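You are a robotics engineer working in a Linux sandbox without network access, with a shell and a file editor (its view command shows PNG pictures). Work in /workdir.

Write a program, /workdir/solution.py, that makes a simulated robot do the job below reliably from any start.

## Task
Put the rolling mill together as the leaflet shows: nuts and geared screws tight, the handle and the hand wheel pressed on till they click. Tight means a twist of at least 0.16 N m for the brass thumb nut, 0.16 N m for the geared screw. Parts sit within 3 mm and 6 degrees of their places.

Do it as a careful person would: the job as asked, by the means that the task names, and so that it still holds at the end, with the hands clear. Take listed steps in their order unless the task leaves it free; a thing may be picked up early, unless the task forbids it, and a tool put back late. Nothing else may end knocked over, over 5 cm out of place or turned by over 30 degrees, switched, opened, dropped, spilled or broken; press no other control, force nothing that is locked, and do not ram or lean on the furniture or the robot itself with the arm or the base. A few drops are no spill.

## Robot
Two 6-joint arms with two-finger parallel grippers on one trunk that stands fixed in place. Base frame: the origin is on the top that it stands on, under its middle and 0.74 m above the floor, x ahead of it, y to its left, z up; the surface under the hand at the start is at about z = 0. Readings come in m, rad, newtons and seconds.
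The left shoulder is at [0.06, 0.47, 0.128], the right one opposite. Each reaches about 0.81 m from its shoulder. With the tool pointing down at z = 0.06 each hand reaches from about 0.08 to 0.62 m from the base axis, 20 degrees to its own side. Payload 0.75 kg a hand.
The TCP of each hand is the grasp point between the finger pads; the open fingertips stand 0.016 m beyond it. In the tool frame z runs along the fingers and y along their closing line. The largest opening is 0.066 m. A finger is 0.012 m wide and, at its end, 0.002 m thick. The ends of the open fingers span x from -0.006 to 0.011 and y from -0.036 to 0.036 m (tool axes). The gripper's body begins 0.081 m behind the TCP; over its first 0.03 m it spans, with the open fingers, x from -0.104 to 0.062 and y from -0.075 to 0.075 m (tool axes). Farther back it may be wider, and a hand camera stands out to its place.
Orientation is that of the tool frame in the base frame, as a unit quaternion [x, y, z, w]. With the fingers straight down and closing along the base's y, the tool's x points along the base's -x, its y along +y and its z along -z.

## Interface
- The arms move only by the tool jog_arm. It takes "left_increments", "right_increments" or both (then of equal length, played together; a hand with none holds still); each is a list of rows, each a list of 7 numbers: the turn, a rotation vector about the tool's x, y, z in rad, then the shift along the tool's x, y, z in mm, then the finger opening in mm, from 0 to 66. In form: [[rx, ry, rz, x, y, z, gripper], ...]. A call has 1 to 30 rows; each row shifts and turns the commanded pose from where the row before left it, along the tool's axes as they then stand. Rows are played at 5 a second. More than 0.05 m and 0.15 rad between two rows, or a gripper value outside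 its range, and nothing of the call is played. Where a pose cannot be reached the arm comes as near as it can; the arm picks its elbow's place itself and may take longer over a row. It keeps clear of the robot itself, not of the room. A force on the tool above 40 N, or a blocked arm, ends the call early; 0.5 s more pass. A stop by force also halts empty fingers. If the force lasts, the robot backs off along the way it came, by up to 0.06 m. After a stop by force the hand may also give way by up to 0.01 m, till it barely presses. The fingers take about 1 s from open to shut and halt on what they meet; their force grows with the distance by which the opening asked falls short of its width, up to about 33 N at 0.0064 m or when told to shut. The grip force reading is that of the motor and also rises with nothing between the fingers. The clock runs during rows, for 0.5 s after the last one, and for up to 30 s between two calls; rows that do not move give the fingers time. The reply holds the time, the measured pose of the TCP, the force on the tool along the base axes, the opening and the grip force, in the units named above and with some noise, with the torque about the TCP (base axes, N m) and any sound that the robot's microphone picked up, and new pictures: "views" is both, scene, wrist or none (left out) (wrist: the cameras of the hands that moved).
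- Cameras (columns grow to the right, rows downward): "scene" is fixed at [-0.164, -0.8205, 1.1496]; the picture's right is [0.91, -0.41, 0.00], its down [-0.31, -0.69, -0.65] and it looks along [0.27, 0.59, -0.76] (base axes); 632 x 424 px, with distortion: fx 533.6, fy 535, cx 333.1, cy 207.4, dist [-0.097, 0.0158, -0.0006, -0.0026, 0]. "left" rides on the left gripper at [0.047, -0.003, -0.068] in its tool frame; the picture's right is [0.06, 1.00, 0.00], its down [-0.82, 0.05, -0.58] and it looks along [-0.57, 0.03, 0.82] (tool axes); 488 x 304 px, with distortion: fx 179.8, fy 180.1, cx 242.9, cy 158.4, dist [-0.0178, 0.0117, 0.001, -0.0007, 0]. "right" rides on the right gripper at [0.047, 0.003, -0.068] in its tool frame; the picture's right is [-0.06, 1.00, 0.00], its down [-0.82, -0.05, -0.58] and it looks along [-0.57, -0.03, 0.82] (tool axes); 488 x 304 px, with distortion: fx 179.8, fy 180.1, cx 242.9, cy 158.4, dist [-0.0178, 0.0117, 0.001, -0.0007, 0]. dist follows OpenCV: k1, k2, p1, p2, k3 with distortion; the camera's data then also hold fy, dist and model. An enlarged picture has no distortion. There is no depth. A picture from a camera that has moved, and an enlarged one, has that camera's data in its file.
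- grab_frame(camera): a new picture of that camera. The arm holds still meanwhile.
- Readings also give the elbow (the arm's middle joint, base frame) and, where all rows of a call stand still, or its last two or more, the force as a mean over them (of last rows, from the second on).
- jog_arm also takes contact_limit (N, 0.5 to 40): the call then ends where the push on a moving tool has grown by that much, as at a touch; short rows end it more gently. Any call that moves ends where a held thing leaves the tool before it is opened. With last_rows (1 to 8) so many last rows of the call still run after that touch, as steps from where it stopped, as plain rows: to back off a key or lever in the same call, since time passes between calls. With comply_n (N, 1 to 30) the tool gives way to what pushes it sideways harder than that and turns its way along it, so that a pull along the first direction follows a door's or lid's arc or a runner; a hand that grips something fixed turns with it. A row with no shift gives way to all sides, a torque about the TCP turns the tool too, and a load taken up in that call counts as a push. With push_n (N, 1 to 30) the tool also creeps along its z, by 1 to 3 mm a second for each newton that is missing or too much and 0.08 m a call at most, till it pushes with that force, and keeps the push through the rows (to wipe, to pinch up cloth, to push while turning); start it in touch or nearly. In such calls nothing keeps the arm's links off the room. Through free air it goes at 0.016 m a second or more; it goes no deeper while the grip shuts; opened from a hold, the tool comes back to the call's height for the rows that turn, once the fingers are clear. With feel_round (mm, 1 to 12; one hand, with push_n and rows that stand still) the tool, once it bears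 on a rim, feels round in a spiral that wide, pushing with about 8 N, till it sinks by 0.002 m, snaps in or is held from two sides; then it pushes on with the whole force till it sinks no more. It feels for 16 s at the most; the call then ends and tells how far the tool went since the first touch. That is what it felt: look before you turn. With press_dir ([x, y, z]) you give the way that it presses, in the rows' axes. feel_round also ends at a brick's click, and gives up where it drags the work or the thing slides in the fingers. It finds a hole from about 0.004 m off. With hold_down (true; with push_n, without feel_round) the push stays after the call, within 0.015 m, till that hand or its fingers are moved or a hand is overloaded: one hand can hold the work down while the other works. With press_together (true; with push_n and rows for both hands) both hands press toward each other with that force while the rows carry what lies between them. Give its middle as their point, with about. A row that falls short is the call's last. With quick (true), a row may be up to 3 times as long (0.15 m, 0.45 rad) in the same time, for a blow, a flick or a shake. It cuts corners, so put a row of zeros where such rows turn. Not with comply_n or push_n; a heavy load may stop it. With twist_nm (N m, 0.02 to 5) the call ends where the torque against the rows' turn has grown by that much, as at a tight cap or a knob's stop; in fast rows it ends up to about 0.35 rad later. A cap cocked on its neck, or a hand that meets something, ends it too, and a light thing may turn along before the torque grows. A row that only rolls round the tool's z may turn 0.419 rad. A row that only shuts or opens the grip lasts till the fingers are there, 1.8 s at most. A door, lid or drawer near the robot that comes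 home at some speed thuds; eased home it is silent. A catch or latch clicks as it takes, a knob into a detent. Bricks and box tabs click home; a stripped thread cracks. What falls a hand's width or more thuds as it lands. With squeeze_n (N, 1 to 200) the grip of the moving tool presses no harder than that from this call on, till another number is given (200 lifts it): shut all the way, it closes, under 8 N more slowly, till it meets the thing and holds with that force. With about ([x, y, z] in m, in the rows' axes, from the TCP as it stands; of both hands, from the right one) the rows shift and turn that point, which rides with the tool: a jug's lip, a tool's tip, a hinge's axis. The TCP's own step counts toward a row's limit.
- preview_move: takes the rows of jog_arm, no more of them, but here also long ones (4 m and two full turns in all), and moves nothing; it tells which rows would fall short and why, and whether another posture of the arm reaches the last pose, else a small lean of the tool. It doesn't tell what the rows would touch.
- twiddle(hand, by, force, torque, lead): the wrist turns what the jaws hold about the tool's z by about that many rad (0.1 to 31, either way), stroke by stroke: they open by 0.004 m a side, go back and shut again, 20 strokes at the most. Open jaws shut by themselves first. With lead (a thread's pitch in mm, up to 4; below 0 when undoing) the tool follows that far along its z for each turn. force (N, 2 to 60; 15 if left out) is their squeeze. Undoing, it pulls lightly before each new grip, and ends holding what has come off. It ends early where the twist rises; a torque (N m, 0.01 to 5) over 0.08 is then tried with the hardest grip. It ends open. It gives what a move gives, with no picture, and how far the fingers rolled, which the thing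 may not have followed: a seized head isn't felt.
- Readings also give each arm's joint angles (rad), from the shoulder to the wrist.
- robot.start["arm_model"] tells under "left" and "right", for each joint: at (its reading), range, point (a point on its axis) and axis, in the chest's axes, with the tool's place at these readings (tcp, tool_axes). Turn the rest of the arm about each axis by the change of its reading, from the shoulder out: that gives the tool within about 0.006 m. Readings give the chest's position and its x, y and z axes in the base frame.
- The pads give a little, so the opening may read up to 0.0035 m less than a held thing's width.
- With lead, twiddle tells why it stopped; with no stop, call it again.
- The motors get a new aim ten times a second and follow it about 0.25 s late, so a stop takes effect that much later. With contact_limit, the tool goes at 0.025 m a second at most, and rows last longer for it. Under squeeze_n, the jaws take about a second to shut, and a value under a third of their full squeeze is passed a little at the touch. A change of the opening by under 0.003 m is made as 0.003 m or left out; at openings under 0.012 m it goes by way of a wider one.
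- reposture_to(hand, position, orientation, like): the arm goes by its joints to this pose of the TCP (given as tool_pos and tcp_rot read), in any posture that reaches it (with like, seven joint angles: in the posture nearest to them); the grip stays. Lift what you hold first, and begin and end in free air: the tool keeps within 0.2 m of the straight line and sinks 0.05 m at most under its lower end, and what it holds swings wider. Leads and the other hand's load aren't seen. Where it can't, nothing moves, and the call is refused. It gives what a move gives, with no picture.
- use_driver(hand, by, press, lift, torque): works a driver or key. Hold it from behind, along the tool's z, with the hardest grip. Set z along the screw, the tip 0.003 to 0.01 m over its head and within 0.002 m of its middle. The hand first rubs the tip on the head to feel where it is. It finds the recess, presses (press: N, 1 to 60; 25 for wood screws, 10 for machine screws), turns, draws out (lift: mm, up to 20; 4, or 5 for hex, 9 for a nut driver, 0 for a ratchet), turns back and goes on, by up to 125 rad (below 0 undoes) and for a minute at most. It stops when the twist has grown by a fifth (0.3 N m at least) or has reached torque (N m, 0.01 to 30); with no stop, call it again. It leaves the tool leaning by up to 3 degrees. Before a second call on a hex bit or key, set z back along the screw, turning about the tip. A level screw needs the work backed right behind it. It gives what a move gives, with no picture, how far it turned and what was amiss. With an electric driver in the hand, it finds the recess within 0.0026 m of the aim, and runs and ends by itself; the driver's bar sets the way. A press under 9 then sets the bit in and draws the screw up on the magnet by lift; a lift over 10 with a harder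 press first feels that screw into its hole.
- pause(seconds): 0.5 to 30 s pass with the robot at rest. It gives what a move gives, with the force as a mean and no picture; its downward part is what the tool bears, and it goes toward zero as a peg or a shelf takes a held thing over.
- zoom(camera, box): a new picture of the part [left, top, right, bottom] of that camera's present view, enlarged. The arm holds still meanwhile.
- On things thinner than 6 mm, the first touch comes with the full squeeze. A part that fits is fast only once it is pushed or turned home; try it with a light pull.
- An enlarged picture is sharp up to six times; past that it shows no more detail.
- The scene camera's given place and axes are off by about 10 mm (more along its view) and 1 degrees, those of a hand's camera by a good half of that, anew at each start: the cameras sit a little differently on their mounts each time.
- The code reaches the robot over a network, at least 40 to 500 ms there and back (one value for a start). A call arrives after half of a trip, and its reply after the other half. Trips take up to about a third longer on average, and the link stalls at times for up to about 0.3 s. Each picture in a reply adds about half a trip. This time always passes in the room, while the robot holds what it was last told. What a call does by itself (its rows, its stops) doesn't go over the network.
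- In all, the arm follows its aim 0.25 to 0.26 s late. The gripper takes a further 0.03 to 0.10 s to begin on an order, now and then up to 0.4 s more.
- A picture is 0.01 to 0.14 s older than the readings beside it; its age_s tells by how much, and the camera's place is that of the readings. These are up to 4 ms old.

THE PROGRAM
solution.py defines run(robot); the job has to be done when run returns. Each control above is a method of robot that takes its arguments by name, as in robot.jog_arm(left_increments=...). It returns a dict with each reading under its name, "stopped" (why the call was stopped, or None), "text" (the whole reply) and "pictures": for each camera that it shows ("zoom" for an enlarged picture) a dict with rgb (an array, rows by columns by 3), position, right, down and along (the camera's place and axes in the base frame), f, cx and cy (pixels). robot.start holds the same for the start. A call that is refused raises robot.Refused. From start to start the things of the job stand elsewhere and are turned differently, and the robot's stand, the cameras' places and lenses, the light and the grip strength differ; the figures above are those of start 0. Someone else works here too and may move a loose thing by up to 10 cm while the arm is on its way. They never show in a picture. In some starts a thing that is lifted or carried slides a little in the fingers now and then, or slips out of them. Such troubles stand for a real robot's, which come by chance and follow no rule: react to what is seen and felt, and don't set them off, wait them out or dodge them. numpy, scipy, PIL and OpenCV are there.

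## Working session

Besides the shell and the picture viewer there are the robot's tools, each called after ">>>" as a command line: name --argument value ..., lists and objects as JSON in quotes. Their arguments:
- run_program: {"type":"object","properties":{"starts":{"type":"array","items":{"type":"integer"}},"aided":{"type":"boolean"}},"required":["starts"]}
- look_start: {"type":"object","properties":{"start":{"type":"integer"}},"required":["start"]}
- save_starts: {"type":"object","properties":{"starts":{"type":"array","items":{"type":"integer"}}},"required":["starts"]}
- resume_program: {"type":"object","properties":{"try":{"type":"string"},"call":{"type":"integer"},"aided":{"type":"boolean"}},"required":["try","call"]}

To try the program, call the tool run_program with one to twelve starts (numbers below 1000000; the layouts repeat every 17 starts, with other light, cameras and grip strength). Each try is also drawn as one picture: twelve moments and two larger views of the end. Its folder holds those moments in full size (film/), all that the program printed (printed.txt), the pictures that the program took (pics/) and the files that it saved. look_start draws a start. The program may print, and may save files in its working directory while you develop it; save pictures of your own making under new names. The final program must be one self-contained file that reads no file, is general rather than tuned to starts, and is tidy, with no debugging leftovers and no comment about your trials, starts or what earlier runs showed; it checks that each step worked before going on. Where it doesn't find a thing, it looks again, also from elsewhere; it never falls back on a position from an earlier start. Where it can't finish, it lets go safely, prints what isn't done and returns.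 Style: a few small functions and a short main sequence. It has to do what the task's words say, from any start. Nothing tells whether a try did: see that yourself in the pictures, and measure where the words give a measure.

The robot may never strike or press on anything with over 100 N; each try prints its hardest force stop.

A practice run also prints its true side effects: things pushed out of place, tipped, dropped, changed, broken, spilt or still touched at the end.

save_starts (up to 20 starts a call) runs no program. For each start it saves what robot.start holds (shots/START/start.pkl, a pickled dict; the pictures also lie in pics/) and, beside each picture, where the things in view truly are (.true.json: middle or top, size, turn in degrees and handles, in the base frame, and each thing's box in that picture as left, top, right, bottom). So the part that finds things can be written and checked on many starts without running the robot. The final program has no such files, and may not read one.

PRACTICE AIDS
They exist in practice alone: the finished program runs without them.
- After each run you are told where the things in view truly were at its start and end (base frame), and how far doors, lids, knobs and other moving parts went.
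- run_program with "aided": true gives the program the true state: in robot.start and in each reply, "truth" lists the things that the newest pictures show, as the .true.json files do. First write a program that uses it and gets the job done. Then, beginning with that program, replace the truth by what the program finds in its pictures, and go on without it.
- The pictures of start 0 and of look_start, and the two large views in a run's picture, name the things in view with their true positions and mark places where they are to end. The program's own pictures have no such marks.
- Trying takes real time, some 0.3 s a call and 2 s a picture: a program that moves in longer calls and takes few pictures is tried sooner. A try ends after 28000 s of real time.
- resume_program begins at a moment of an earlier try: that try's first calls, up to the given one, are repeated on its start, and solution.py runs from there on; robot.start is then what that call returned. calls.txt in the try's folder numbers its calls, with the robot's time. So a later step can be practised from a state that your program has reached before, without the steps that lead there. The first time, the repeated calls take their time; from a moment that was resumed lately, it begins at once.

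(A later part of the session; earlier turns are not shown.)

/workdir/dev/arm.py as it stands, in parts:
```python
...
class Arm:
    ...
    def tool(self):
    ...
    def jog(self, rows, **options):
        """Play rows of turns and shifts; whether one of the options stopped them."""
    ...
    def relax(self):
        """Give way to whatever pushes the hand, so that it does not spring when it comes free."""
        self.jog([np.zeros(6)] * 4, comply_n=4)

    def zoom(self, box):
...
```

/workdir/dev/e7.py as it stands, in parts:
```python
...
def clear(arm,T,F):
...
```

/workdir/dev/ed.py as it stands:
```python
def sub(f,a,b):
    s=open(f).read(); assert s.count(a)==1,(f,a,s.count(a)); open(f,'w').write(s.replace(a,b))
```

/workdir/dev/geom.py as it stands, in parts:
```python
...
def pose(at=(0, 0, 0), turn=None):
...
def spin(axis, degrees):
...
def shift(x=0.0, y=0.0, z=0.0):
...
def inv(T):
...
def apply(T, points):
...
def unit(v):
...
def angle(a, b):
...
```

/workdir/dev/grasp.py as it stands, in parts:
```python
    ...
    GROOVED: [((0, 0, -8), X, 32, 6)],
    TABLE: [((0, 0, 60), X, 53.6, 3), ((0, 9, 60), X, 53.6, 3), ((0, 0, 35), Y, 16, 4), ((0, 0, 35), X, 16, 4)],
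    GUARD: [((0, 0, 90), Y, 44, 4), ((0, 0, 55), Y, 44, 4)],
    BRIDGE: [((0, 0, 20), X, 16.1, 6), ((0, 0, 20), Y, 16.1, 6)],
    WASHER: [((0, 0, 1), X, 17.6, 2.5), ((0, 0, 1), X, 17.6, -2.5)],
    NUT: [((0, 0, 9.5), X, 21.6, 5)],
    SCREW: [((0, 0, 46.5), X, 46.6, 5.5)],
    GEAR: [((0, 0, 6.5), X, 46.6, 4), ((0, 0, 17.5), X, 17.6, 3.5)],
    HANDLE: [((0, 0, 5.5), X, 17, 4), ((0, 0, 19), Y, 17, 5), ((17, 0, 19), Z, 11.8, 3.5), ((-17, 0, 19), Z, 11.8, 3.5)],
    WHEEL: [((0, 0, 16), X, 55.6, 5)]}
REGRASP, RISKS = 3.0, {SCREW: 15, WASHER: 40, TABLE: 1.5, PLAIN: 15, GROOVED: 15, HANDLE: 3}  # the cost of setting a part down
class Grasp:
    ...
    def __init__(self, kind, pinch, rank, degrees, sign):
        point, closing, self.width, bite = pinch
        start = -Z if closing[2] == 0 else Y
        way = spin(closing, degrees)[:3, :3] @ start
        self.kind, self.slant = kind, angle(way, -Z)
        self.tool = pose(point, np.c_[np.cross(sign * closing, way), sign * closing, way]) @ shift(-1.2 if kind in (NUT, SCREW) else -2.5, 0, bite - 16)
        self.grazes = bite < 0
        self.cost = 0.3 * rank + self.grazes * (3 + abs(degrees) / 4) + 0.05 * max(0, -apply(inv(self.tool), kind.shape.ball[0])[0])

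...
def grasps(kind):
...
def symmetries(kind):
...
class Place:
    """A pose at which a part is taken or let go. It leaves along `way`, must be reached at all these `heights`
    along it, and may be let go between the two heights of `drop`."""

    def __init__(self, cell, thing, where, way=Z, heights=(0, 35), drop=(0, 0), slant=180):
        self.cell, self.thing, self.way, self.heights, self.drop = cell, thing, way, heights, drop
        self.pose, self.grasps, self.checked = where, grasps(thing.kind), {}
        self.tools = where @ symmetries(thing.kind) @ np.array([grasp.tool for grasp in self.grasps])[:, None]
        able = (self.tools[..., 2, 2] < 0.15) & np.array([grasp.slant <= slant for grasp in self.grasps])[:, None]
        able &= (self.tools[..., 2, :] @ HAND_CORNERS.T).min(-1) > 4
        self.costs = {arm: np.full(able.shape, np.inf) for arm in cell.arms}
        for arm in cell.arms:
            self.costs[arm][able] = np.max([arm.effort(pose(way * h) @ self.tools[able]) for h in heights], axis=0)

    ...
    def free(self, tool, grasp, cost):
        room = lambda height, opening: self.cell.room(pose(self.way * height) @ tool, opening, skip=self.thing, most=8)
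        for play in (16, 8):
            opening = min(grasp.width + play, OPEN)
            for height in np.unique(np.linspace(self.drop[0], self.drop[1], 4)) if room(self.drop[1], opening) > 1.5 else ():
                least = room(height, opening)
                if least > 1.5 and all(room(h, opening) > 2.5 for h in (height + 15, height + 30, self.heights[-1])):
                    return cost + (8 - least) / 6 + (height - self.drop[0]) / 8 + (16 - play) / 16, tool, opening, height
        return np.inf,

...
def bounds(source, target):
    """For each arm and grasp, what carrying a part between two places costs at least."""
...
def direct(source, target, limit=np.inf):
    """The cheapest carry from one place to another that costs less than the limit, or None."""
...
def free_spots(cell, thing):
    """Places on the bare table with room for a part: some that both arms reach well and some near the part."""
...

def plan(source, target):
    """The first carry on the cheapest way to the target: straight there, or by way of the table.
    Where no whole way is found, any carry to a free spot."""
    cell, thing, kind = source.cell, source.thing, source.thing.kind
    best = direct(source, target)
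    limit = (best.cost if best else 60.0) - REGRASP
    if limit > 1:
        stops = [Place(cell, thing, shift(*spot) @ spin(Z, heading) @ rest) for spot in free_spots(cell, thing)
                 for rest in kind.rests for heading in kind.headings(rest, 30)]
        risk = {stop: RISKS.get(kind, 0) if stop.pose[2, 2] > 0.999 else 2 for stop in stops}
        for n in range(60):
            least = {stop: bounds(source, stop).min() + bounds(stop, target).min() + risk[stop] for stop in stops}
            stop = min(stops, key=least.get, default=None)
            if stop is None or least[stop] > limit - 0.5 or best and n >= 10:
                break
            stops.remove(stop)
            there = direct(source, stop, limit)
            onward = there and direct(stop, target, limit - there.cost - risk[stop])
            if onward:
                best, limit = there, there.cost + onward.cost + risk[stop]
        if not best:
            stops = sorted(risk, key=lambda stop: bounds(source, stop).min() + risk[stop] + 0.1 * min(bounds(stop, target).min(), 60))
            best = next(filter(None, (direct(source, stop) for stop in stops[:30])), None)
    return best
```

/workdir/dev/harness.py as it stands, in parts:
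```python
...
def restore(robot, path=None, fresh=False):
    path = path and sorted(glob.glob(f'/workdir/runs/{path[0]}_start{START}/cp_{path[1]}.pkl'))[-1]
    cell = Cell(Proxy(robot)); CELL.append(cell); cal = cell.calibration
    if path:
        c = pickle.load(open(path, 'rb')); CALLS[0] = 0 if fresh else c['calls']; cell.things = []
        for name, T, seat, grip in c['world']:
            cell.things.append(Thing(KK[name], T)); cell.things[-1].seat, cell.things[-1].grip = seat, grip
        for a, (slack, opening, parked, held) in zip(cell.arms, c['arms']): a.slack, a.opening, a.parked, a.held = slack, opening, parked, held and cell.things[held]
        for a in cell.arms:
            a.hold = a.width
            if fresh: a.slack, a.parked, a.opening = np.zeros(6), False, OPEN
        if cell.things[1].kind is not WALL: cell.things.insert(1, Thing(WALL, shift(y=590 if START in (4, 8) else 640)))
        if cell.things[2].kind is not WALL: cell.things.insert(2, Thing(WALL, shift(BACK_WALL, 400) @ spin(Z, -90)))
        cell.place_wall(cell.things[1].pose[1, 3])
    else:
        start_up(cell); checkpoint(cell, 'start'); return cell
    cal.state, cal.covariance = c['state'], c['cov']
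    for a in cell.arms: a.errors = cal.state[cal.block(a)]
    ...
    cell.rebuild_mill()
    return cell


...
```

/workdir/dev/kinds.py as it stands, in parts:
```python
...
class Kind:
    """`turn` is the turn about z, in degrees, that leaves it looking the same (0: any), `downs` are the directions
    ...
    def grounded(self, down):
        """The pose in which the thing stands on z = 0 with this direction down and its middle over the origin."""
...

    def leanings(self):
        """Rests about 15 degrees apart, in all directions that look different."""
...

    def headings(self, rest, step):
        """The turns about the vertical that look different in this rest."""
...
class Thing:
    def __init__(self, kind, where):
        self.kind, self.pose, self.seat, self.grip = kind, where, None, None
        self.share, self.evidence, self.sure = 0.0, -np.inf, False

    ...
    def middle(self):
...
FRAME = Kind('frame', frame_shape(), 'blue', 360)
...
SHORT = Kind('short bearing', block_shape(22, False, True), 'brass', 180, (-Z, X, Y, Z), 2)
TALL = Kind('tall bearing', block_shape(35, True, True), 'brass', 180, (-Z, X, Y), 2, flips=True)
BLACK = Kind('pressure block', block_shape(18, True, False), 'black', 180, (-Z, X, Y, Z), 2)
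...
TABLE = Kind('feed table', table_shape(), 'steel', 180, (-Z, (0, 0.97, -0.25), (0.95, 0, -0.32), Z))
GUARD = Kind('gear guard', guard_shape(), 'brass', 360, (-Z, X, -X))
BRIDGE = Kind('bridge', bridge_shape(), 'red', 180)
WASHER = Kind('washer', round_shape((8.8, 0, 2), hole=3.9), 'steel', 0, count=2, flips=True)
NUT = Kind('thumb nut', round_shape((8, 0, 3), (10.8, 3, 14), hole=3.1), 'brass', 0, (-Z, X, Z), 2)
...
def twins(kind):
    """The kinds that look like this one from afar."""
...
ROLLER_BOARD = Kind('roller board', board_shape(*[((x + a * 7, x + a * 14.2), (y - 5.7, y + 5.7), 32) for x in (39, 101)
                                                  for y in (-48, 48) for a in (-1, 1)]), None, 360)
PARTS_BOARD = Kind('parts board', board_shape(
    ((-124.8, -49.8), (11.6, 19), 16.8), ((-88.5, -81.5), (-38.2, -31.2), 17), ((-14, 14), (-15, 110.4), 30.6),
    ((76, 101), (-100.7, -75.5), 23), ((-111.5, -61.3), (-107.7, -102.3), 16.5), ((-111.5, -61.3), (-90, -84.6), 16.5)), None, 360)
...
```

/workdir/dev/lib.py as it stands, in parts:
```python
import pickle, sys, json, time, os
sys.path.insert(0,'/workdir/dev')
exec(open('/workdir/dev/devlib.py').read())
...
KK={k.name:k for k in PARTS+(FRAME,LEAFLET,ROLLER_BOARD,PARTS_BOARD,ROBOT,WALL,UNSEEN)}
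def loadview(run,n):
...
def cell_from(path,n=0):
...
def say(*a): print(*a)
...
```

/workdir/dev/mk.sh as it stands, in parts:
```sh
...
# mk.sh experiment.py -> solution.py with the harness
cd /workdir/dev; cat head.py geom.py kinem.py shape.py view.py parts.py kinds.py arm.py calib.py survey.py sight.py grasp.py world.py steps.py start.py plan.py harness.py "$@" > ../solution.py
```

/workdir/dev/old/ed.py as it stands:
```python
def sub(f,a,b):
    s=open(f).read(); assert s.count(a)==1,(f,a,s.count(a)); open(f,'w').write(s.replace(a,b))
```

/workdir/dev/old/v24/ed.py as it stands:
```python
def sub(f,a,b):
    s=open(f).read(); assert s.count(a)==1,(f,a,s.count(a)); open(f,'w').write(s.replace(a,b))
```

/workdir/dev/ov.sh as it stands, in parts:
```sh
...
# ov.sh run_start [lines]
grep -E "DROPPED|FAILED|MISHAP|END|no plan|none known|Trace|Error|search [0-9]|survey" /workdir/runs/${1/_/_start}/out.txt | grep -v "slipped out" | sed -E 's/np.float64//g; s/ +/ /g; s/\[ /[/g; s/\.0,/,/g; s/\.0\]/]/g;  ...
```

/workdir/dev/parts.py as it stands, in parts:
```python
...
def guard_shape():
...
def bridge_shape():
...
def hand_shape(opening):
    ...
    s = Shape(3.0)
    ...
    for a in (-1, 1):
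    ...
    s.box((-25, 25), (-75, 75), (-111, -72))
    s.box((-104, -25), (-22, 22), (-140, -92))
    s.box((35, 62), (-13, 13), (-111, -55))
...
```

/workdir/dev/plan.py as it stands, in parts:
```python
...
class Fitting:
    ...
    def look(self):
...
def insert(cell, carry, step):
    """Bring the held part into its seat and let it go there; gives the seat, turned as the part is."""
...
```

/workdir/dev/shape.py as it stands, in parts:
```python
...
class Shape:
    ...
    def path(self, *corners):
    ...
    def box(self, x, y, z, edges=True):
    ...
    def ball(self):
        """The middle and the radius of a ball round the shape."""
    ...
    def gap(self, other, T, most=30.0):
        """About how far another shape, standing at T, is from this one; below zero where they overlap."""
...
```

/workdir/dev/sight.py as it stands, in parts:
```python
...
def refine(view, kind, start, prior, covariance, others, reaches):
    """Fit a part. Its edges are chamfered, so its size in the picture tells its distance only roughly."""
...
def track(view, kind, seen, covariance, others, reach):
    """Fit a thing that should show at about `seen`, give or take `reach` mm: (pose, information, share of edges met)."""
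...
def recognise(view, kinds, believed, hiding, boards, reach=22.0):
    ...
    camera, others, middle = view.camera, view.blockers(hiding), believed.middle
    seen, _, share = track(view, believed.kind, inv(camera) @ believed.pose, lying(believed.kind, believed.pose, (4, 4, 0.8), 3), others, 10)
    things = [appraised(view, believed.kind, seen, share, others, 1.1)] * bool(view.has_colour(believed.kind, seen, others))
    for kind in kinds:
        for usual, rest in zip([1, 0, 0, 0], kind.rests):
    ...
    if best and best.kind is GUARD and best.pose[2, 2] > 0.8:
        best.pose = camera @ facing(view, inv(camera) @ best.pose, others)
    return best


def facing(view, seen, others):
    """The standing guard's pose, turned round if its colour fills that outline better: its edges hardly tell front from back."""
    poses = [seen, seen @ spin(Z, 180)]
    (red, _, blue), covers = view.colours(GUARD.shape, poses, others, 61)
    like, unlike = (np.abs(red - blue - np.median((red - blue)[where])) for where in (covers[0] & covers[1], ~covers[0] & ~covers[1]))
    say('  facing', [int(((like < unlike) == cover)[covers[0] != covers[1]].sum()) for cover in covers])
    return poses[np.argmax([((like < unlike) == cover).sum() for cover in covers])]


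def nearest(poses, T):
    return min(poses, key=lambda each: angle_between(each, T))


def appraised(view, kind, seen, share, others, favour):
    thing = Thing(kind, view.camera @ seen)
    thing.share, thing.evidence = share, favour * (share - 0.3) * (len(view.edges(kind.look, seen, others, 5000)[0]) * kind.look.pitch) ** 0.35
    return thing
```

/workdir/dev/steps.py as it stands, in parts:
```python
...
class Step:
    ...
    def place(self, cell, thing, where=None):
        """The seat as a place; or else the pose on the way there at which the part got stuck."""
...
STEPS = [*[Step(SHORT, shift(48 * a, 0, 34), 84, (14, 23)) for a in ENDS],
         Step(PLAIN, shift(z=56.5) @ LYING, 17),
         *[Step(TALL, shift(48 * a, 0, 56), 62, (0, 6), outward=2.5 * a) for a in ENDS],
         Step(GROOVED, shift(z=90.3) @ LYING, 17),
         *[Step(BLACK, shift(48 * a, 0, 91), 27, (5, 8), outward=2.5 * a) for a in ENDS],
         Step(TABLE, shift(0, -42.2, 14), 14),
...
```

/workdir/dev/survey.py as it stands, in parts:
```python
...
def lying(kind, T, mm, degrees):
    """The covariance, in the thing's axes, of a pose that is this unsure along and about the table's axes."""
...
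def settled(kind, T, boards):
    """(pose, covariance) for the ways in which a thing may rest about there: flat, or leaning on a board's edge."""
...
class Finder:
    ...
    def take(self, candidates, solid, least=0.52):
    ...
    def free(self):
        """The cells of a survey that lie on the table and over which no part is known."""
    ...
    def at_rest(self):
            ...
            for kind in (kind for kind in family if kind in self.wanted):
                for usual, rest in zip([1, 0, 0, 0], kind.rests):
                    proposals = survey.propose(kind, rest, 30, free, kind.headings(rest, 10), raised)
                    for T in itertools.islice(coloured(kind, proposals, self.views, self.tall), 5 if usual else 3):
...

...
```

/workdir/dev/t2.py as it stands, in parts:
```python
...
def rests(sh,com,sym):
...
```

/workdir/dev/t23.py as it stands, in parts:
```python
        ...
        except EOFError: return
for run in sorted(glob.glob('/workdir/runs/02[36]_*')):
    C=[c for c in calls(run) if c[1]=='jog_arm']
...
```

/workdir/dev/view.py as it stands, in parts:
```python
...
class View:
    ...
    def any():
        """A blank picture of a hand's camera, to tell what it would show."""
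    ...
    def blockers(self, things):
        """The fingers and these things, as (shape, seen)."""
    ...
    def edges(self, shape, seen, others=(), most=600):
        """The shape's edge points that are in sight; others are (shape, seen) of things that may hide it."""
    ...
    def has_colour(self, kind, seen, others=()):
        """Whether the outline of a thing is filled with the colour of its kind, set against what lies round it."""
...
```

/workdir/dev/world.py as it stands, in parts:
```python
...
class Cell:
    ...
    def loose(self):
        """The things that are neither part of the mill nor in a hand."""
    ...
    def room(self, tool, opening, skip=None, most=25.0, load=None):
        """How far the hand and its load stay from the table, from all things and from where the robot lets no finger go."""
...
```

```bash
cd /workdir/dev; mkdir -p old/v26; cp head.py geom.py kinem.py shape.py view.py parts.py kinds.py arm.py calib.py survey.py sight.py grasp.py world.py steps.py start.py plan.py harness.py old/v26/; cat > /tmp/e1.py <<'E'
import sys; sys.path.insert(0,'/workdir/dev')
from ed import sub
# unloading
sub('arm.py','''        """Give way to whatever pushes the hand, so that it does not spring when it comes free."""
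        self.jog([np.zeros(6)] * 4, comply_n=4)
''','''        """Take the command back till the hand hardly pushes, so that it does not spring when it comes free."""
        for _ in range(6):
            if np.linalg.norm(self.force) > 5:
                self.jog([np.r_[0, 0, 0, 0.3 * self.force @ self.tool[:3, :3]], np.zeros(6), np.zeros(6)])
                say('  relax', self.force, self.tool[:3, 3])
''')
sub('parts.py',"s.box((-104, -25), (-22, 22), (-140, -92))","s.box((-108, -25), (-23, 23), (-140, -92))")
# pinches
sub('grasp.py',"GUARD: [((0, 0, 90), Y, 44, 4), ((0, 0, 55), Y, 44, 4)],","GUARD: [((0, 0, 90), Y, 44, 4), ((0, 0, 55), Y, 44, 4), ((0, 19, 55), X, 19, 3), ((0, -19, 55), X, 19, 3)],")
sub('grasp.py',"BRIDGE: [((0, 0, 20), X, 16.1, 6), ((0, 0, 20), Y, 16.1, 6)],","BRIDGE: [((0, 0, 20), X, 16.1, 6), ((0, 0, 20), Y, 16.1, 6), ((0, 22, 4.85), Z, 9.7, 6), ((28, 0, 4.85), Z, 9.7, 6)],")
sub('grasp.py',"WASHER: [((0, 0, 1), X, 17.6, 2.5), ((0, 0, 1), X, 17.6, -2.5)],","WASHER: [((0, 0, 1), X, 17.6, 2.5), ((0, 0, 1), X, 17.6, 0)],")
sub('grasp.py',"NUT: [((0, 0, 9.5), X, 21.6, 5)],","NUT: [((0, 0, 9.5), X, 21.6, 5), ((0, 0, 10), X, 21.6, 2), ((0, 0, 6), X, 21.6, 2)],")
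sub('grasp.py',"SCREW: [((0, 0, 46.5), X, 46.6, 5.5)],","SCREW: [((0, 0, 46.5), X, 46.6, 5.5), ((0, 0, 44), X, 46.6, 2), ((0, 0, 27), X, 15.8, 3)],")
sub('grasp.py',"WHEEL: [((0, 0, 16), X, 55.6, 5)]}","WHEEL: [((0, 0, 16), X, 55.6, 5), ((0, 0, 13), X, 55.6, 2), ((0, 0, 3.5), X, 19, 2)]}")
sub('grasp.py','''        self.grazes = bite < 0
        self.cost = 0.3 * rank + self.grazes * (3 + abs(degrees) / 4) + 0.05''','''        self.grazes = not bite
        if self.grazes:
            corner = min(apply(self.tool, [(-1, 0, 16), (9, 0, 16)]), key=lambda each: each[2])
            self.tool = pose((point - corner) * [0, min(self.slant / 40, 0.7), 1] + 2.5 * Z) @ self.tool
        self.cost = 0.3 * rank + self.grazes * (3 + self.slant / 4) + 0.05''')
sub('kinds.py',"GUARD = Kind('gear guard', guard_shape(), 'brass', 360, (-Z, X, -X))","GUARD = Kind('gear guard', guard_shape(), 'brass', 360, (-Z, X, -X, (0, 0.98, 0.186), (0, -0.98, 0.186)))")
sub('kinds.py',"BRIDGE = Kind('bridge', bridge_shape(), 'red', 180)","BRIDGE = Kind('bridge', bridge_shape(), 'red', 180, (-Z, (0, 0.695, 0.72), (0.477, 0, 0.879)))")
sub('survey.py',"for usual, rest in zip([1, 0, 0, 0], kind.rests):\n","for rest in kind.rests:\n                    usual = rest is kind.rests[0]\n")
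sub('sight.py',"for usual, rest in zip([1, 0, 0, 0], kind.rests):\n","for rest in kind.rests:\n            usual = rest is kind.rests[0]\n")
# fallback with progress
sub('grasp.py','''        if not best:
            stops = sorted(risk, key=lambda stop: bounds(source, stop).min() + risk[stop] + 0.1 * min(bounds(stop, target).min(), 60))
            best = next(filter(None, (direct(source, stop) for stop in stops[:30])), None)
    return best
''','''        if not best:
            turned = lambda stop: round(angle(stop.pose[2, :3], target.pose[2, :3] if kind.turn else target.pose[2, 2] * Z) / 30)
            ranked = sorted(risk, key=lambda stop: (turned(stop), bounds(source, stop).min()))
            tries = [stop for _, group in itertools.groupby(ranked, turned) for stop in itertools.islice(group, 12)]
            best = next(filter(None, (direct(source, stop) for stop in tries)), None)
    return best
''')
E
python /tmp/e1.py; cat > t24.py <<'E'
from lib import *
np.set_printoptions(precision=1,suppress=True,linewidth=200)
n=int(sys.argv[1]); names=sys.argv[2:]
RNG=np.random.default_rng(n)
for i,s in enumerate(STEPS):
    if i and STEPS[i-1].kind is s.kind or names and not any(a in s.kind.name for a in names): continue
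    c=cell_from(glob.glob(f'/workdir/runs/023_start{n}/cp_{i-1 if i else "start"}.pkl')[0],n%17)
    th=[x for x in c.loose() if x.kind is s.kind][0]; home=th.pose
    for r,rest in enumerate(s.kind.rests):
        for _ in range(200):
            at=apply(home,s.kind.shape.ball[0])[:2]+RNG.normal(0,45,2); T=settled(s.kind,shift(*at)@spin(Z,RNG.uniform(0,360))@rest,c.boards)[0][0]
            if all(o is th or o.kind.shape.gap(s.kind.shape,inv(o.pose)@shift(z=3)@T,5)>2 for o in c.things): break
        th.pose=T; t=time.time(); txt=f'{s.kind.name[:9]:9s} r{r} {th.middle.round()}'
        for k in range(4):
            tg=s.place(c,th); p=plan(Place(c,th,th.pose),tg)
            if not p: txt+=' NONE'; break
            txt+=f' | {p.arm.name[0]} c{p.cost:.0f} w{p.grasp.width:.0f} {angle(p.take[1][:3,2],-Z):.0f}/{angle(p.put[1][:3,2],-Z):.0f}'
            if p.target is tg: break
            th.pose=p.target.pose; txt+=f' to {angle(th.pose[:3,2],Z):.0f}'
        else: txt+=' LOOP'
        print(txt,f'{time.time()-t:.0f}s',flush=True)
E
export OMP_NUM_THREADS=1 OPENBLAS_NUM_THREADS=1; (python t24.py 20 > /tmp/a.txt &  python t24.py 28 > /tmp/b.txt; wait); cat /tmp/a.txt; grep -E "NONE|LOOP" /tmp/b.txt
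```

```text
short bea r0 [182.  -9.  11.] | l c1 w29 8/8 0s
short bea r1 [127. -68.  15.] | r c5 w22 45/45 to 90 | r c4 w29 38/53 2s
short bea r2 [210. -30.  22.] | r c5 w29 30/60 1s
short bea r3 [139. -76.  11.] | r c5 w29 38/53 to 90 | r c4 w29 38/53 4s
plain rol r0 [343. 291.  26.] | l c1 w32 8/8 0s
tall bear r0 [591. 383.  18.] | l c1 w29 0/0 0s
tall bear r1 [621. 352.  15.] | l c5 w44 53/38 to 0 | l c1 w29 0/0 2s
tall bear r2 [631. 250.  22.] NONE 0s
grooved r r0 [445. 179.  26.] | l c0 w32 0/0 0s
pressure  r0 [431.  82.   9.] | l c1 w29 0/0 0s
pressure  r1 [484.  45.  15.] | l c6 w18 38/53 to 90 | l c6 w29 23/68 3s
pressure  r2 [382.  37.  22.] | l c8 w29 15/75 0s
pressure  r3 [470.  26.   9.] | l c7 w44 38/53 to 90 | r c7 w44 45/45 to 0 | l c1 w29 0/0 6s
feed tabl r0 [ 447. -275.   42.] | r c1 w54 8/8 0s
feed tabl r1 [ 336. -401.   16.] | r c4 w54 46/30 0s
feed tabl r2 [ 376. -268.   27.] NONE 7s
feed tabl r3 [ 375. -289.   42.] | r c7 w16 53/52 to 76 | l c4 w54 38/38 3s
gear guar r0 [286. 418.  58.] | l c1 w44 0/0 0s
gear guar r1 [257. 357.  19.] | l c5 w44 45/45 0s
gear guar r2 [274. 376.  19.] | l c5 w44 45/45 to 0 | l c0 w44 0/0 1s
gear guar r3 [314. 484.  31.] | l c6 w19 48/53 to 0 | l c0 w44 0/0 1s
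gear guar r4 [294. 320.  40.] | l c6 w19 56/45 to 0 | l c0 w44 8/8 1s
bridge    r0 [ 433. -119.   29.] | r c1 w16 15/15 0s
bridge    r1 [ 460. -172.   27.] | r c12 w10 50/90 0s
bridge    r2 [ 417. -175.   29.] | r c13 w10 68/68 to 152 | r c10 w10 64/64 to 152 | r c10 w10 64/64 to 152 | r c10 w10 64/64 to 152 LOOP 24s
washer    r0 [ 134. -268.    1.] | r c11 w18 15/15 2s
thumb nut r0 [  79. -331.    7.] | r c2 w22 23/22 0s
thumb nut r1 [ 132. -341.   11.] | r c1 w22 18/15 to 90 | r c0 w22 0/0 to 90 | r c0 w22 0/0 to 90 | r c0 w22 0/0 to 90 LOOP 2s
thumb nut r2 [ 176. -366.    7.] | r c6 w22 45/45 to 90 | l c1 w22 0/0 to 90 | l c1 w22 0/0 to 90 | l c1 w22 0/0 to 90 LOOP 5s
geared sc r0 [ 295. -231.   35.] | r c1 w47 23/23 0s
geared sc r1 [ 355. -284.   24.] | r c2 w47 28/38 0s
geared sc r2 [ 403. -169.   35.] | r c1 w16 0/0 to 180 | r c1 w16 0/0 to 180 | r c1 w16 0/0 to 180 | r c1 w16 0/0 to 180 LOOP 6s
brass gea r0 [268. -97.  24.] | r c1 w18 15/15 0s
brass gea r1 [ 240. -170.   23.] | r c11 w47 61/75 1s
handle    r0 [ 295. -259.   17.] | r c8 w17 15/75 0s
handle    r1 [ 241. -173.   22.] | r c1 w17 23/22 0s
handle    r2 [ 371. -287.   22.] | r c6 w17 45/45 to 90 | r c7 w17 15/75 2s
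hand whee r0 [ 189. -190.   28.] | r c1 w56 16/25 0s
hand whee r1 [ 307. -280.   20.] | r c5 w19 45/45 to 90 | r c1 w56 15/25 5s
hand whee r2 [ 278. -286.   23.] | r c2 w56 33/30 0s
tall bear r1 [585. 247.  15.] NONE 6sTraceback (most recent call last):
  File "/workdir/dev/t24.py", line 7, in <module>
    c=cell_from(glob.glob(f'/workdir/runs/023_start{n}/cp_{i-1 if i else "start"}.pkl')[0],n%17)
                ~~~~~~~~~~~~~~~~~~~~~~~~~~~~~~~~~~~~~~~~~~~~~~~~~~~~~~~~~~~~~~~~~~~~~~~^^^
IndexError: list index out of range
```

```bash
cd /workdir/dev; cat > /tmp/e2.py <<'E'
import sys; sys.path.insert(0,'/workdir/dev')
from ed import sub
s=open('grasp.py').read(); i=s.index('def plan(source, target):')
s=s[:i]+'''def stops(source, rests):
    """Places on the table at which the part could be let go in these rests."""
    cell, thing = source.cell, source.thing
    return [Place(cell, thing, shift(*spot) @ spin(Z, heading) @ rest) for spot in free_spots(cell, thing)
            for rest in rests for heading in thing.kind.headings(rest, 30)]


def whole_way(source, target):
    """The first carry on the cheapest way to the target, straight there or by way of the table; or None."""
    kind, best = source.thing.kind, direct(source, target)
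    limit = (best.cost if best else 60.0) - REGRASP
    risk = {stop: RISKS.get(kind, 0) if stop.pose[2, 2] > 0.999 else 2 for stop in (stops(source, kind.rests) if limit > 1 else ())}
    for n in range(60):
        least = {stop: bounds(source, stop).min() + bounds(stop, target).min() + risk[stop] for stop in risk}
        stop = min(least, key=least.get, default=None)
        if stop is None or least[stop] > limit - 0.5 or best and n >= 10:
            break
        extra, there = risk.pop(stop), direct(source, stop, limit)
        onward = there and direct(stop, target, limit - there.cost - extra)
        if onward:
            best, limit = there, there.cost + onward.cost + extra
    return best


def part_way(source, target):
    """A carry to a free spot that turns the part as far as it can towards the way it is to lie; or None.
    The part may be let go a little short of a rest, to topple into it."""
    kind = source.thing.kind
    turns = lambda T, rest: [each[2, :3] for each in T @ symmetries(kind)] @ rest[2, :3]
    for rest in sorted(kind.rests, key=lambda each: -turns(target.pose, each).max()):
        up = (source.pose @ symmetries(kind))[turns(source.pose, rest).argmax(), 2, :3]
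        short = spin(unit(np.cross(rest[2, :3], up)), min(22, angle(rest[2, :3], up)))
        for lie in (rest, kind.grounded(-short[:3, :3] @ rest[2, :3])):
            ranked = sorted(stops(source, [lie]), key=lambda stop: bounds(source, stop).min())
            carry = next(filter(None, (direct(source, stop) for stop in ranked[:12])), None)
            if carry:
                return carry
    return None


def plan(source, target):
    """The next carry for a part, if need be with the fingers squeezing in beside it; or None."""
    for source.margin in (1.5, -2.5):
        source.checked.clear()
        carry = whole_way(source, target) or part_way(source, target)
        if carry:
            return carry
    return None
'''
open('grasp.py','w').write(s)
sub('grasp.py','''    along it, and may be let go between the two heights of `drop`."""''','''    along it, and may be let go between the two heights of `drop`. The hand keeps `margin` from all else."""''')
sub('grasp.py',"self.pose, self.grasps, self.checked = where, grasps(thing.kind), {}","self.pose, self.grasps, self.checked, self.margin = where, grasps(thing.kind), {}, 1.5")
sub('grasp.py',"for play in (16, 8):","for play in (16, 8) if self.margin > 0 else (9, 5):")
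sub('grasp.py',"if room(self.drop[1], opening) > 1.5 else ():","if room(self.drop[1], opening) > self.margin else ():")
sub('grasp.py',"if least > 1.5 and all(room(h, opening) > 2.5 for","if least > self.margin and all(room(h, opening) > self.margin + 1 for")
sub('grasp.py',"return cost + (8 - least) / 6 + (height","return cost + (8 - least) / 6 + 3 * max(-least, 0) + (height")
E
python /tmp/e2.py; export OMP_NUM_THREADS=1 OPENBLAS_NUM_THREADS=1; sed -i 's/th.pose=p.target.pose; txt+=f. to {angle(th.pose\[:3,2\],Z):.0f}./T=p.target.pose; txt+=f" to {angle(T[:3,2],Z):.0f}"+" BOLD"*(p.source.margin<0); rr=max(s.kind.rests,key=lambda e:e[2,:3]@T[2,:3]); th.pose=T if angle(rr[2,:3],T[2,:3])<1 else shift(*T[:2,3])@spin(Z,RNG.uniform(0,360))@rr/' t24.py; (python t24.py 20 nut screw table bridge wheel tall > /tmp/a.txt &  python t24.py 22 > /tmp/b.txt; wait); cat /tmp/a.txt; echo; grep -E "NONE|LOOP|BOLD" /tmp/b.txt
```

```text
tall bear r0 [585. 438.  18.] | l c1 w29 0/0 0s
tall bear r1 [616. 403.  15.] | l c5 w44 53/38 to 0 | l c1 w29 0/0 2s
tall bear r2 [560. 344.  22.] | l c5 w29 30/60 0s
feed tabl r0 [ 464. -287.   42.] | r c1 w54 8/8 0s
feed tabl r1 [ 518. -399.   16.] | r c3 w54 38/38 0s
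feed tabl r2 [ 389. -279.   27.] | r c1 w16 11/11 to 71 | r c5 w16 11/61 to 22 | l c1 w54 8/8 11s
feed tabl r3 [ 391. -282.   42.] | r c5 w16 38/49 to 93 | r c6 w16 11/61 to 22 | l c1 w54 8/8 10s
bridge    r0 [ 440. -229.   29.] | r c1 w16 15/15 0s
bridge    r1 [ 443. -133.   27.] | r c7 w10 48/48 to 136 | r c11 w10 46/90 3s
bridge    r2 [ 400. -151.   29.] | r c12 w10 63/63 to 152 | r c11 w10 63/63 to 152 | r c11 w10 63/63 to 152 | r c11 w10 63/63 to 152 LOOP 27s
thumb nut r0 [  28. -343.    7.] | r c2 w22 23/22 0s
thumb nut r1 [  77. -284.   11.] | r c5 w22 45/45 to 0 | l c0 w22 0/0 3s
thumb nut r2 [ 155. -372.    7.] | r c6 w22 45/45 to 90 | r c5 w22 25/46 to 22 | l c0 w22 0/0 10s
geared sc r0 [ 380. -253.   35.] | r c1 w47 23/23 0s
geared sc r1 [ 426. -202.   24.] | r c3 w47 24/45 0s
geared sc r2 [ 341. -292.   35.] | r c8 w16 60/38 to 87 | l c5 w47 28/52 3s
hand whee r0 [ 172. -281.   28.] | r c3 w56 30/36 1s
hand whee r1 [ 239. -403.   11.] | r c5 w19 45/45 to 90 | r c1 w56 15/25 5s
hand whee r2 [ 224. -424.   14.] | r c4 w56 15/55 1s
Traceback (most recent call last):
  File "/workdir/dev/t24.py", line 8, in <module>
    th=[x for x in c.loose() if x.kind is s.kind][0]; home=th.pose
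       ~~~~~~~~~~~~~~~~~~~~~~~~~~~~~~~~~~~~~~~~~~^^^
IndexError: list index out of range
```

```bash
cd /workdir/dev; cat > /tmp/e3.py <<'E'
import sys; sys.path.insert(0,'/workdir/dev')
from ed import sub
sub('grasp.py','''        short = spin(unit(np.cross(rest[2, :3], up)), min(22, angle(rest[2, :3], up)))
        for lie in (rest, kind.grounded(-short[:3, :3] @ rest[2, :3])):
''','''        for lie in (rest, kind.short_of(rest, up)):
''')
sub('kinds.py','''    def leanings(self):''','''    def short_of(self, rest, up):
        """A pose between a rest and the one with this direction up, from which the thing still topples into that rest."""
        points, side = apply(rest, self.shape.points), unit(rest[:3, :3] @ up * [-1, -1, 0])
        steady = np.degrees(np.arctan2((points[points[:, 2] < 1.5] @ side).max(), apply(rest, self.shape.ball[0])[2]))
        turn = spin(unit(np.cross(rest[2, :3], up)), min(22, 0.6 * steady, angle(rest[2, :3], up)))
        return self.grounded(-turn[:3, :3] @ rest[2, :3])

    def leanings(self):''')
sub('grasp.py',"((0, 0, 35), Y, 16, 4), ((0, 0, 35), X, 16, 4)],","((0, 0, 35), Y, 16, 4), ((0, 0, 35), X, 16, 4), ((21, 0, 59), Y, 44, 4)],")

# ---- recognising
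sub('sight.py','''    seen, _, share = track(view, believed.kind, inv(camera) @ believed.pose, lying(believed.kind, believed.pose, (4, 4, 0.8), 3), others, 10)
    things = [appraised(view, believed.kind, seen, share, others, 1.1)] * bool(view.has_colour(believed.kind, seen, others))
''','''    things = []
    for mm, degrees, favour in (((4, 4, 0.8), 3, 1.1), (4, 8, 0.85)):
        seen, _, share = track(view, believed.kind, inv(camera) @ believed.pose, lying(believed.kind, believed.pose, mm, degrees), others, 10)
        if share > 0.6 or view.has_colour(believed.kind, seen, others):
            things.append(appraised(view, believed.kind, seen, share, others, favour))
''')
sub('sight.py','''        best.pose = camera @ facing(view, inv(camera) @ best.pose, others)
    return best
''','''        best.pose = camera @ facing(view, inv(camera) @ best.pose, others)
    if best and best.kind in (SHORT, TALL, BLACK, NUT):
        best = max([best, *rivals(view, best, kinds, others)], key=lambda thing: thing.explains * (1.12 if thing is best else 1))
    return best


def rivals(view, thing, kinds, others):
    """The part turned over, and its twin, fitted to the same outline as far as the table leaves room for them."""
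    for kind in kinds:
        top = kind.shape.bounds[1, 2]
        for z, flip in itertools.product({0, thing.kind.shape.bounds[1, 2] - top}, (False, True)):
            T = thing.pose @ shift(z=z + flip * top) @ spin(X, 180 * flip)
            if (kind is not thing.kind or flip) and apply(T, kind.shape.points)[:, 2].min() > -4:
                seen, _, share = refine(view, kind, *[inv(view.camera) @ T] * 2, lying(kind, T, 1.5, 2), others, (9, 6, 4, 2.5))
                yield appraised(view, kind, seen, share, others, 1)
''')
sub('sight.py','''    thing.share, thing.evidence = share, favour * (share - 0.3) * (len(view.edges(kind.look, seen, others, 5000)[0]) * kind.look.pitch) ** 0.35
''','''    length = len(view.edges(kind.look, seen, others, 5000)[0]) * kind.look.pitch
    thing.share, thing.evidence, thing.explains = share, favour * (share - 0.3) * length ** 0.35, (share - 0.5) * length
''')
sub('kinds.py',"self.share, self.evidence, self.sure = 0.0, -np.inf, False","self.share, self.evidence, self.explains, self.sure = 0.0, -np.inf, 0.0, False")
E
python /tmp/e3.py; cat > t25.py <<'E'
"""rivals on logged identify views"""
from lib import *
np.set_printoptions(precision=1,suppress=True,linewidth=200)
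for d in sorted(glob.glob('/workdir/runs/02[36]_*')):
    run=d[-11:].replace('start','')
    for m in re.finditer(r"v(\d+)\]\s+identify (short|tall|pressure|thumb)",open(d+'/out.txt').read()):
        try: v=loadview(run,int(m[1]))
        except FileNotFoundError: continue
        if not v.drawn or v.drawn[0][2]<0.5: continue
        kind=KK[v.drawn[0][0][2:]]; others=v.blockers([t for t in v.things if t.kind in (FRAME,ROLLER_BOARD,PARTS_BOARD) or t.seat is not None])
        b=appraised(v,kind,v.drawn[0][1],v.drawn[0][2],others,1)
        r=max(rivals(v,b,twins(kind),others),key=lambda t:t.explains,default=None)
        if r and r.explains>0.9*b.explains: print(run,m[1],kind.name,round(b.share,2),round(b.explains),round(angle(b.pose[:3,2],Z)),'->',r.kind.name,round(r.share,2),round(r.explains),round(angle(r.pose[:3,2],Z)),'ratio',round(r.explains/b.explains,2))
E
sed -i '1s/^import pickle/import re, pickle/' lib.py; export OMP_NUM_THREADS=1 OPENBLAS_NUM_THREADS=1; (python t25.py > /tmp/a.txt &  python t24.py 25 > /tmp/b.txt; wait); cat /tmp/a.txt; echo; grep -E "NONE|LOOP|BOLD|feed|nut" /tmp/b.txt
```

```text
023_20 67 tall bearing 0.92 188 90 -> tall bearing 0.92 189 90 ratio 1.01
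023_20 71 tall bearing 0.94 224 0 -> tall bearing 0.94 222 180 ratio 0.99
023_20 80 tall bearing 0.92 211 0 -> tall bearing 0.92 209 180 ratio 0.99
023_21 71 tall bearing 0.96 184 0 -> tall bearing 0.96 183 180 ratio 0.99
023_21 81 tall bearing 0.93 139 1 -> tall bearing 0.93 139 179 ratio 1.0
023_22 71 tall bearing 0.93 207 17 -> tall bearing 0.93 208 163 ratio 1.01
023_22 80 tall bearing 0.96 232 0 -> tall bearing 0.96 232 180 ratio 1.0
023_23 80 tall bearing 0.96 179 0 -> tall bearing 0.97 182 180 ratio 1.01
023_23 89 tall bearing 0.98 239 13 -> tall bearing 0.98 239 167 ratio 1.0
023_25 40 short bearing 0.95 193 0 -> tall bearing 0.93 177 0 ratio 0.92
023_25 67 tall bearing 0.95 214 0 -> tall bearing 0.95 213 180 ratio 1.0
023_25 76 tall bearing 0.93 206 0 -> tall bearing 0.93 206 180 ratio 1.0
023_26 71 tall bearing 0.91 208 0 -> tall bearing 0.91 208 180 ratio 1.0
023_26 80 tall bearing 0.89 196 0 -> tall bearing 0.89 197 180 ratio 1.01
023_27 50 short bearing 0.95 137 0 -> tall bearing 0.94 136 2 ratio 0.99
023_27 74 tall bearing 0.99 178 0 -> tall bearing 0.99 178 180 ratio 1.0
023_27 83 tall bearing 0.98 192 0 -> tall bearing 0.99 194 180 ratio 1.01
023_27 87 tall bearing 0.96 167 0 -> tall bearing 0.96 167 180 ratio 1.0
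023_28 49 short bearing 0.96 197 1 -> tall bearing 0.94 179 1 ratio 0.91
023_28 67 tall bearing 0.99 143 12 -> short bearing 0.98 145 12 ratio 1.01
023_28 76 tall bearing 0.97 137 180 -> tall bearing 0.96 134 0 ratio 0.97
023_29 78 tall bearing 0.96 230 15 -> tall bearing 0.96 230 165 ratio 1.0
023_29 87 tall bearing 0.96 151 0 -> tall bearing 0.95 149 180 ratio 0.99
023_31 71 tall bearing 0.9 162 0 -> tall bearing 0.9 161 180 ratio 0.99
023_31 80 tall bearing 0.92 212 0 -> tall bearing 0.93 214 180 ratio 1.01
023_33 67 tall bearing 0.83 142 0 -> tall bearing 0.83 141 180 ratio 0.99
023_33 76 tall bearing 0.97 229 1 -> tall bearing 0.97 229 179 ratio 1.0
026_20 37 tall bearing 0.92 185 90 -> tall bearing 0.92 185 90 ratio 1.0
026_20 44 tall bearing 0.91 209 0 -> tall bearing 0.91 209 180 ratio 1.0
026_20 53 tall bearing 0.95 221 0 -> tall bearing 0.94 220 180 ratio 0.99
026_21 33 tall bearing 0.93 179 0 -> tall bearing 0.93 179 180 ratio 1.0
026_21 42 tall bearing 0.96 143 1 -> tall bearing 0.96 143 179 ratio 1.0
026_21 78 pressure block 0.86 92 1 -> pressure block 0.92 134 180 ratio 1.46
026_22 15 short bearing 0.97 140 0 -> tall bearing 0.93 134 180 ratio 0.96
026_22 75 tall bearing 0.96 232 17 -> tall bearing 0.96 230 163 ratio 0.99
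026_22 84 tall bearing 0.98 126 1 -> tall bearing 0.98 124 179 ratio 0.98
026_25 1 short bearing 0.92 179 0 -> tall bearing 0.9 162 0 ratio 0.9
026_25 28 tall bearing 0.97 223 0 -> tall bearing 0.97 223 180 ratio 1.0
026_25 33 tall bearing 0.93 199 0 -> tall bearing 0.93 197 180 ratio 0.99
026_25 42 tall bearing 0.93 205 0 -> tall bearing 0.92 203 180 ratio 0.99
026_26 48 tall bearing 0.93 218 0 -> tall bearing 0.93 218 180 ratio 1.0
026_26 53 tall bearing 0.93 136 180 -> tall bearing 0.93 134 0 ratio 0.99
026_26 57 tall bearing 0.96 183 0 -> tall bearing 0.96 183 180 ratio 1.0
026_26 66 tall bearing 0.89 197 0 -> tall bearing 0.9 200 180 ratio 1.02
026_27 1 short bearing 0.96 199 0 -> tall bearing 0.94 181 0 ratio 0.91
026_27 38 short bearing 0.98 148 1 -> tall bearing 0.97 143 2 ratio 0.97
026_27 55 tall bearing 0.96 218 0 -> tall bearing 0.96 218 180 ratio 1.0
026_27 56 tall bearing 0.98 226 0 -> tall bearing 0.98 226 180 ratio 1.0
026_28 10 short bearing 0.95 197 1 -> tall bearing 0.94 179 1 ratio 0.91
026_28 28 tall bearing 1.0 143 12 -> tall bearing 0.99 142 168 ratio 0.99
026_28 37 tall bearing 0.96 135 179 -> tall bearing 0.96 135 1 ratio 1.0
026_28 42 tall bearing 0.86 189 90 -> tall bearing 0.86 190 90 ratio 1.0
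026_28 46 tall bearing 0.91 180 0 -> tall bearing 0.91 177 180 ratio 0.98
026_29 122 short bearing 0.9 173 12 -> tall bearing 0.96 230 12 ratio 1.33
026_31 38 tall bearing 0.93 185 0 -> tall bearing 0.93 184 180 ratio 1.0
026_31 43 tall bearing 0.88 167 0 -> tall bearing 0.88 167 180 ratio 1.0
026_31 52 tall bearing 0.92 211 0 -> tall bearing 0.92 211 180 ratio 1.0
026_33 29 tall bearing 0.88 180 0 -> tall bearing 0.89 181 180 ratio 1.01
026_33 38 tall bearing 0.96 230 1 -> tall bearing 0.96 230 179 ratio 1.0

feed tabl r0 [ 167. -327.   33.] | r c1 w54 8/8 0s
feed tabl r1 [ 167. -273.   16.] | r c3 w54 38/38 0s
feed tabl r2 [  94. -306.   18.] | r c4 w44 34/38 to 0 | l c1 w54 8/8 2s
feed tabl r3 [ 123. -286.   33.] | l c7 w16 60/44 to 76 | r c5 w54 23/53 6s
bridge    r2 [ 649. -338.   20.] | r c11 w10 62/62 to 152 | r c11 w10 63/63 to 152 | r c11 w10 63/63 to 152 | r c11 w10 63/63 to 152 LOOP 24s
thumb nut r0 [404.  52.   7.] | l c1 w22 0/0 0s
thumb nut r1 [396.  96.  11.] | l c2 w22 15/18 to 90 | r c3 w22 30/38 to 22 | l c0 w22 0/0 9s
thumb nut r2 [492.   7.   7.] | l c7 w22 38/53 to 90 | r c6 w22 45/45 to 0 | l c0 w22 0/0 4s
```

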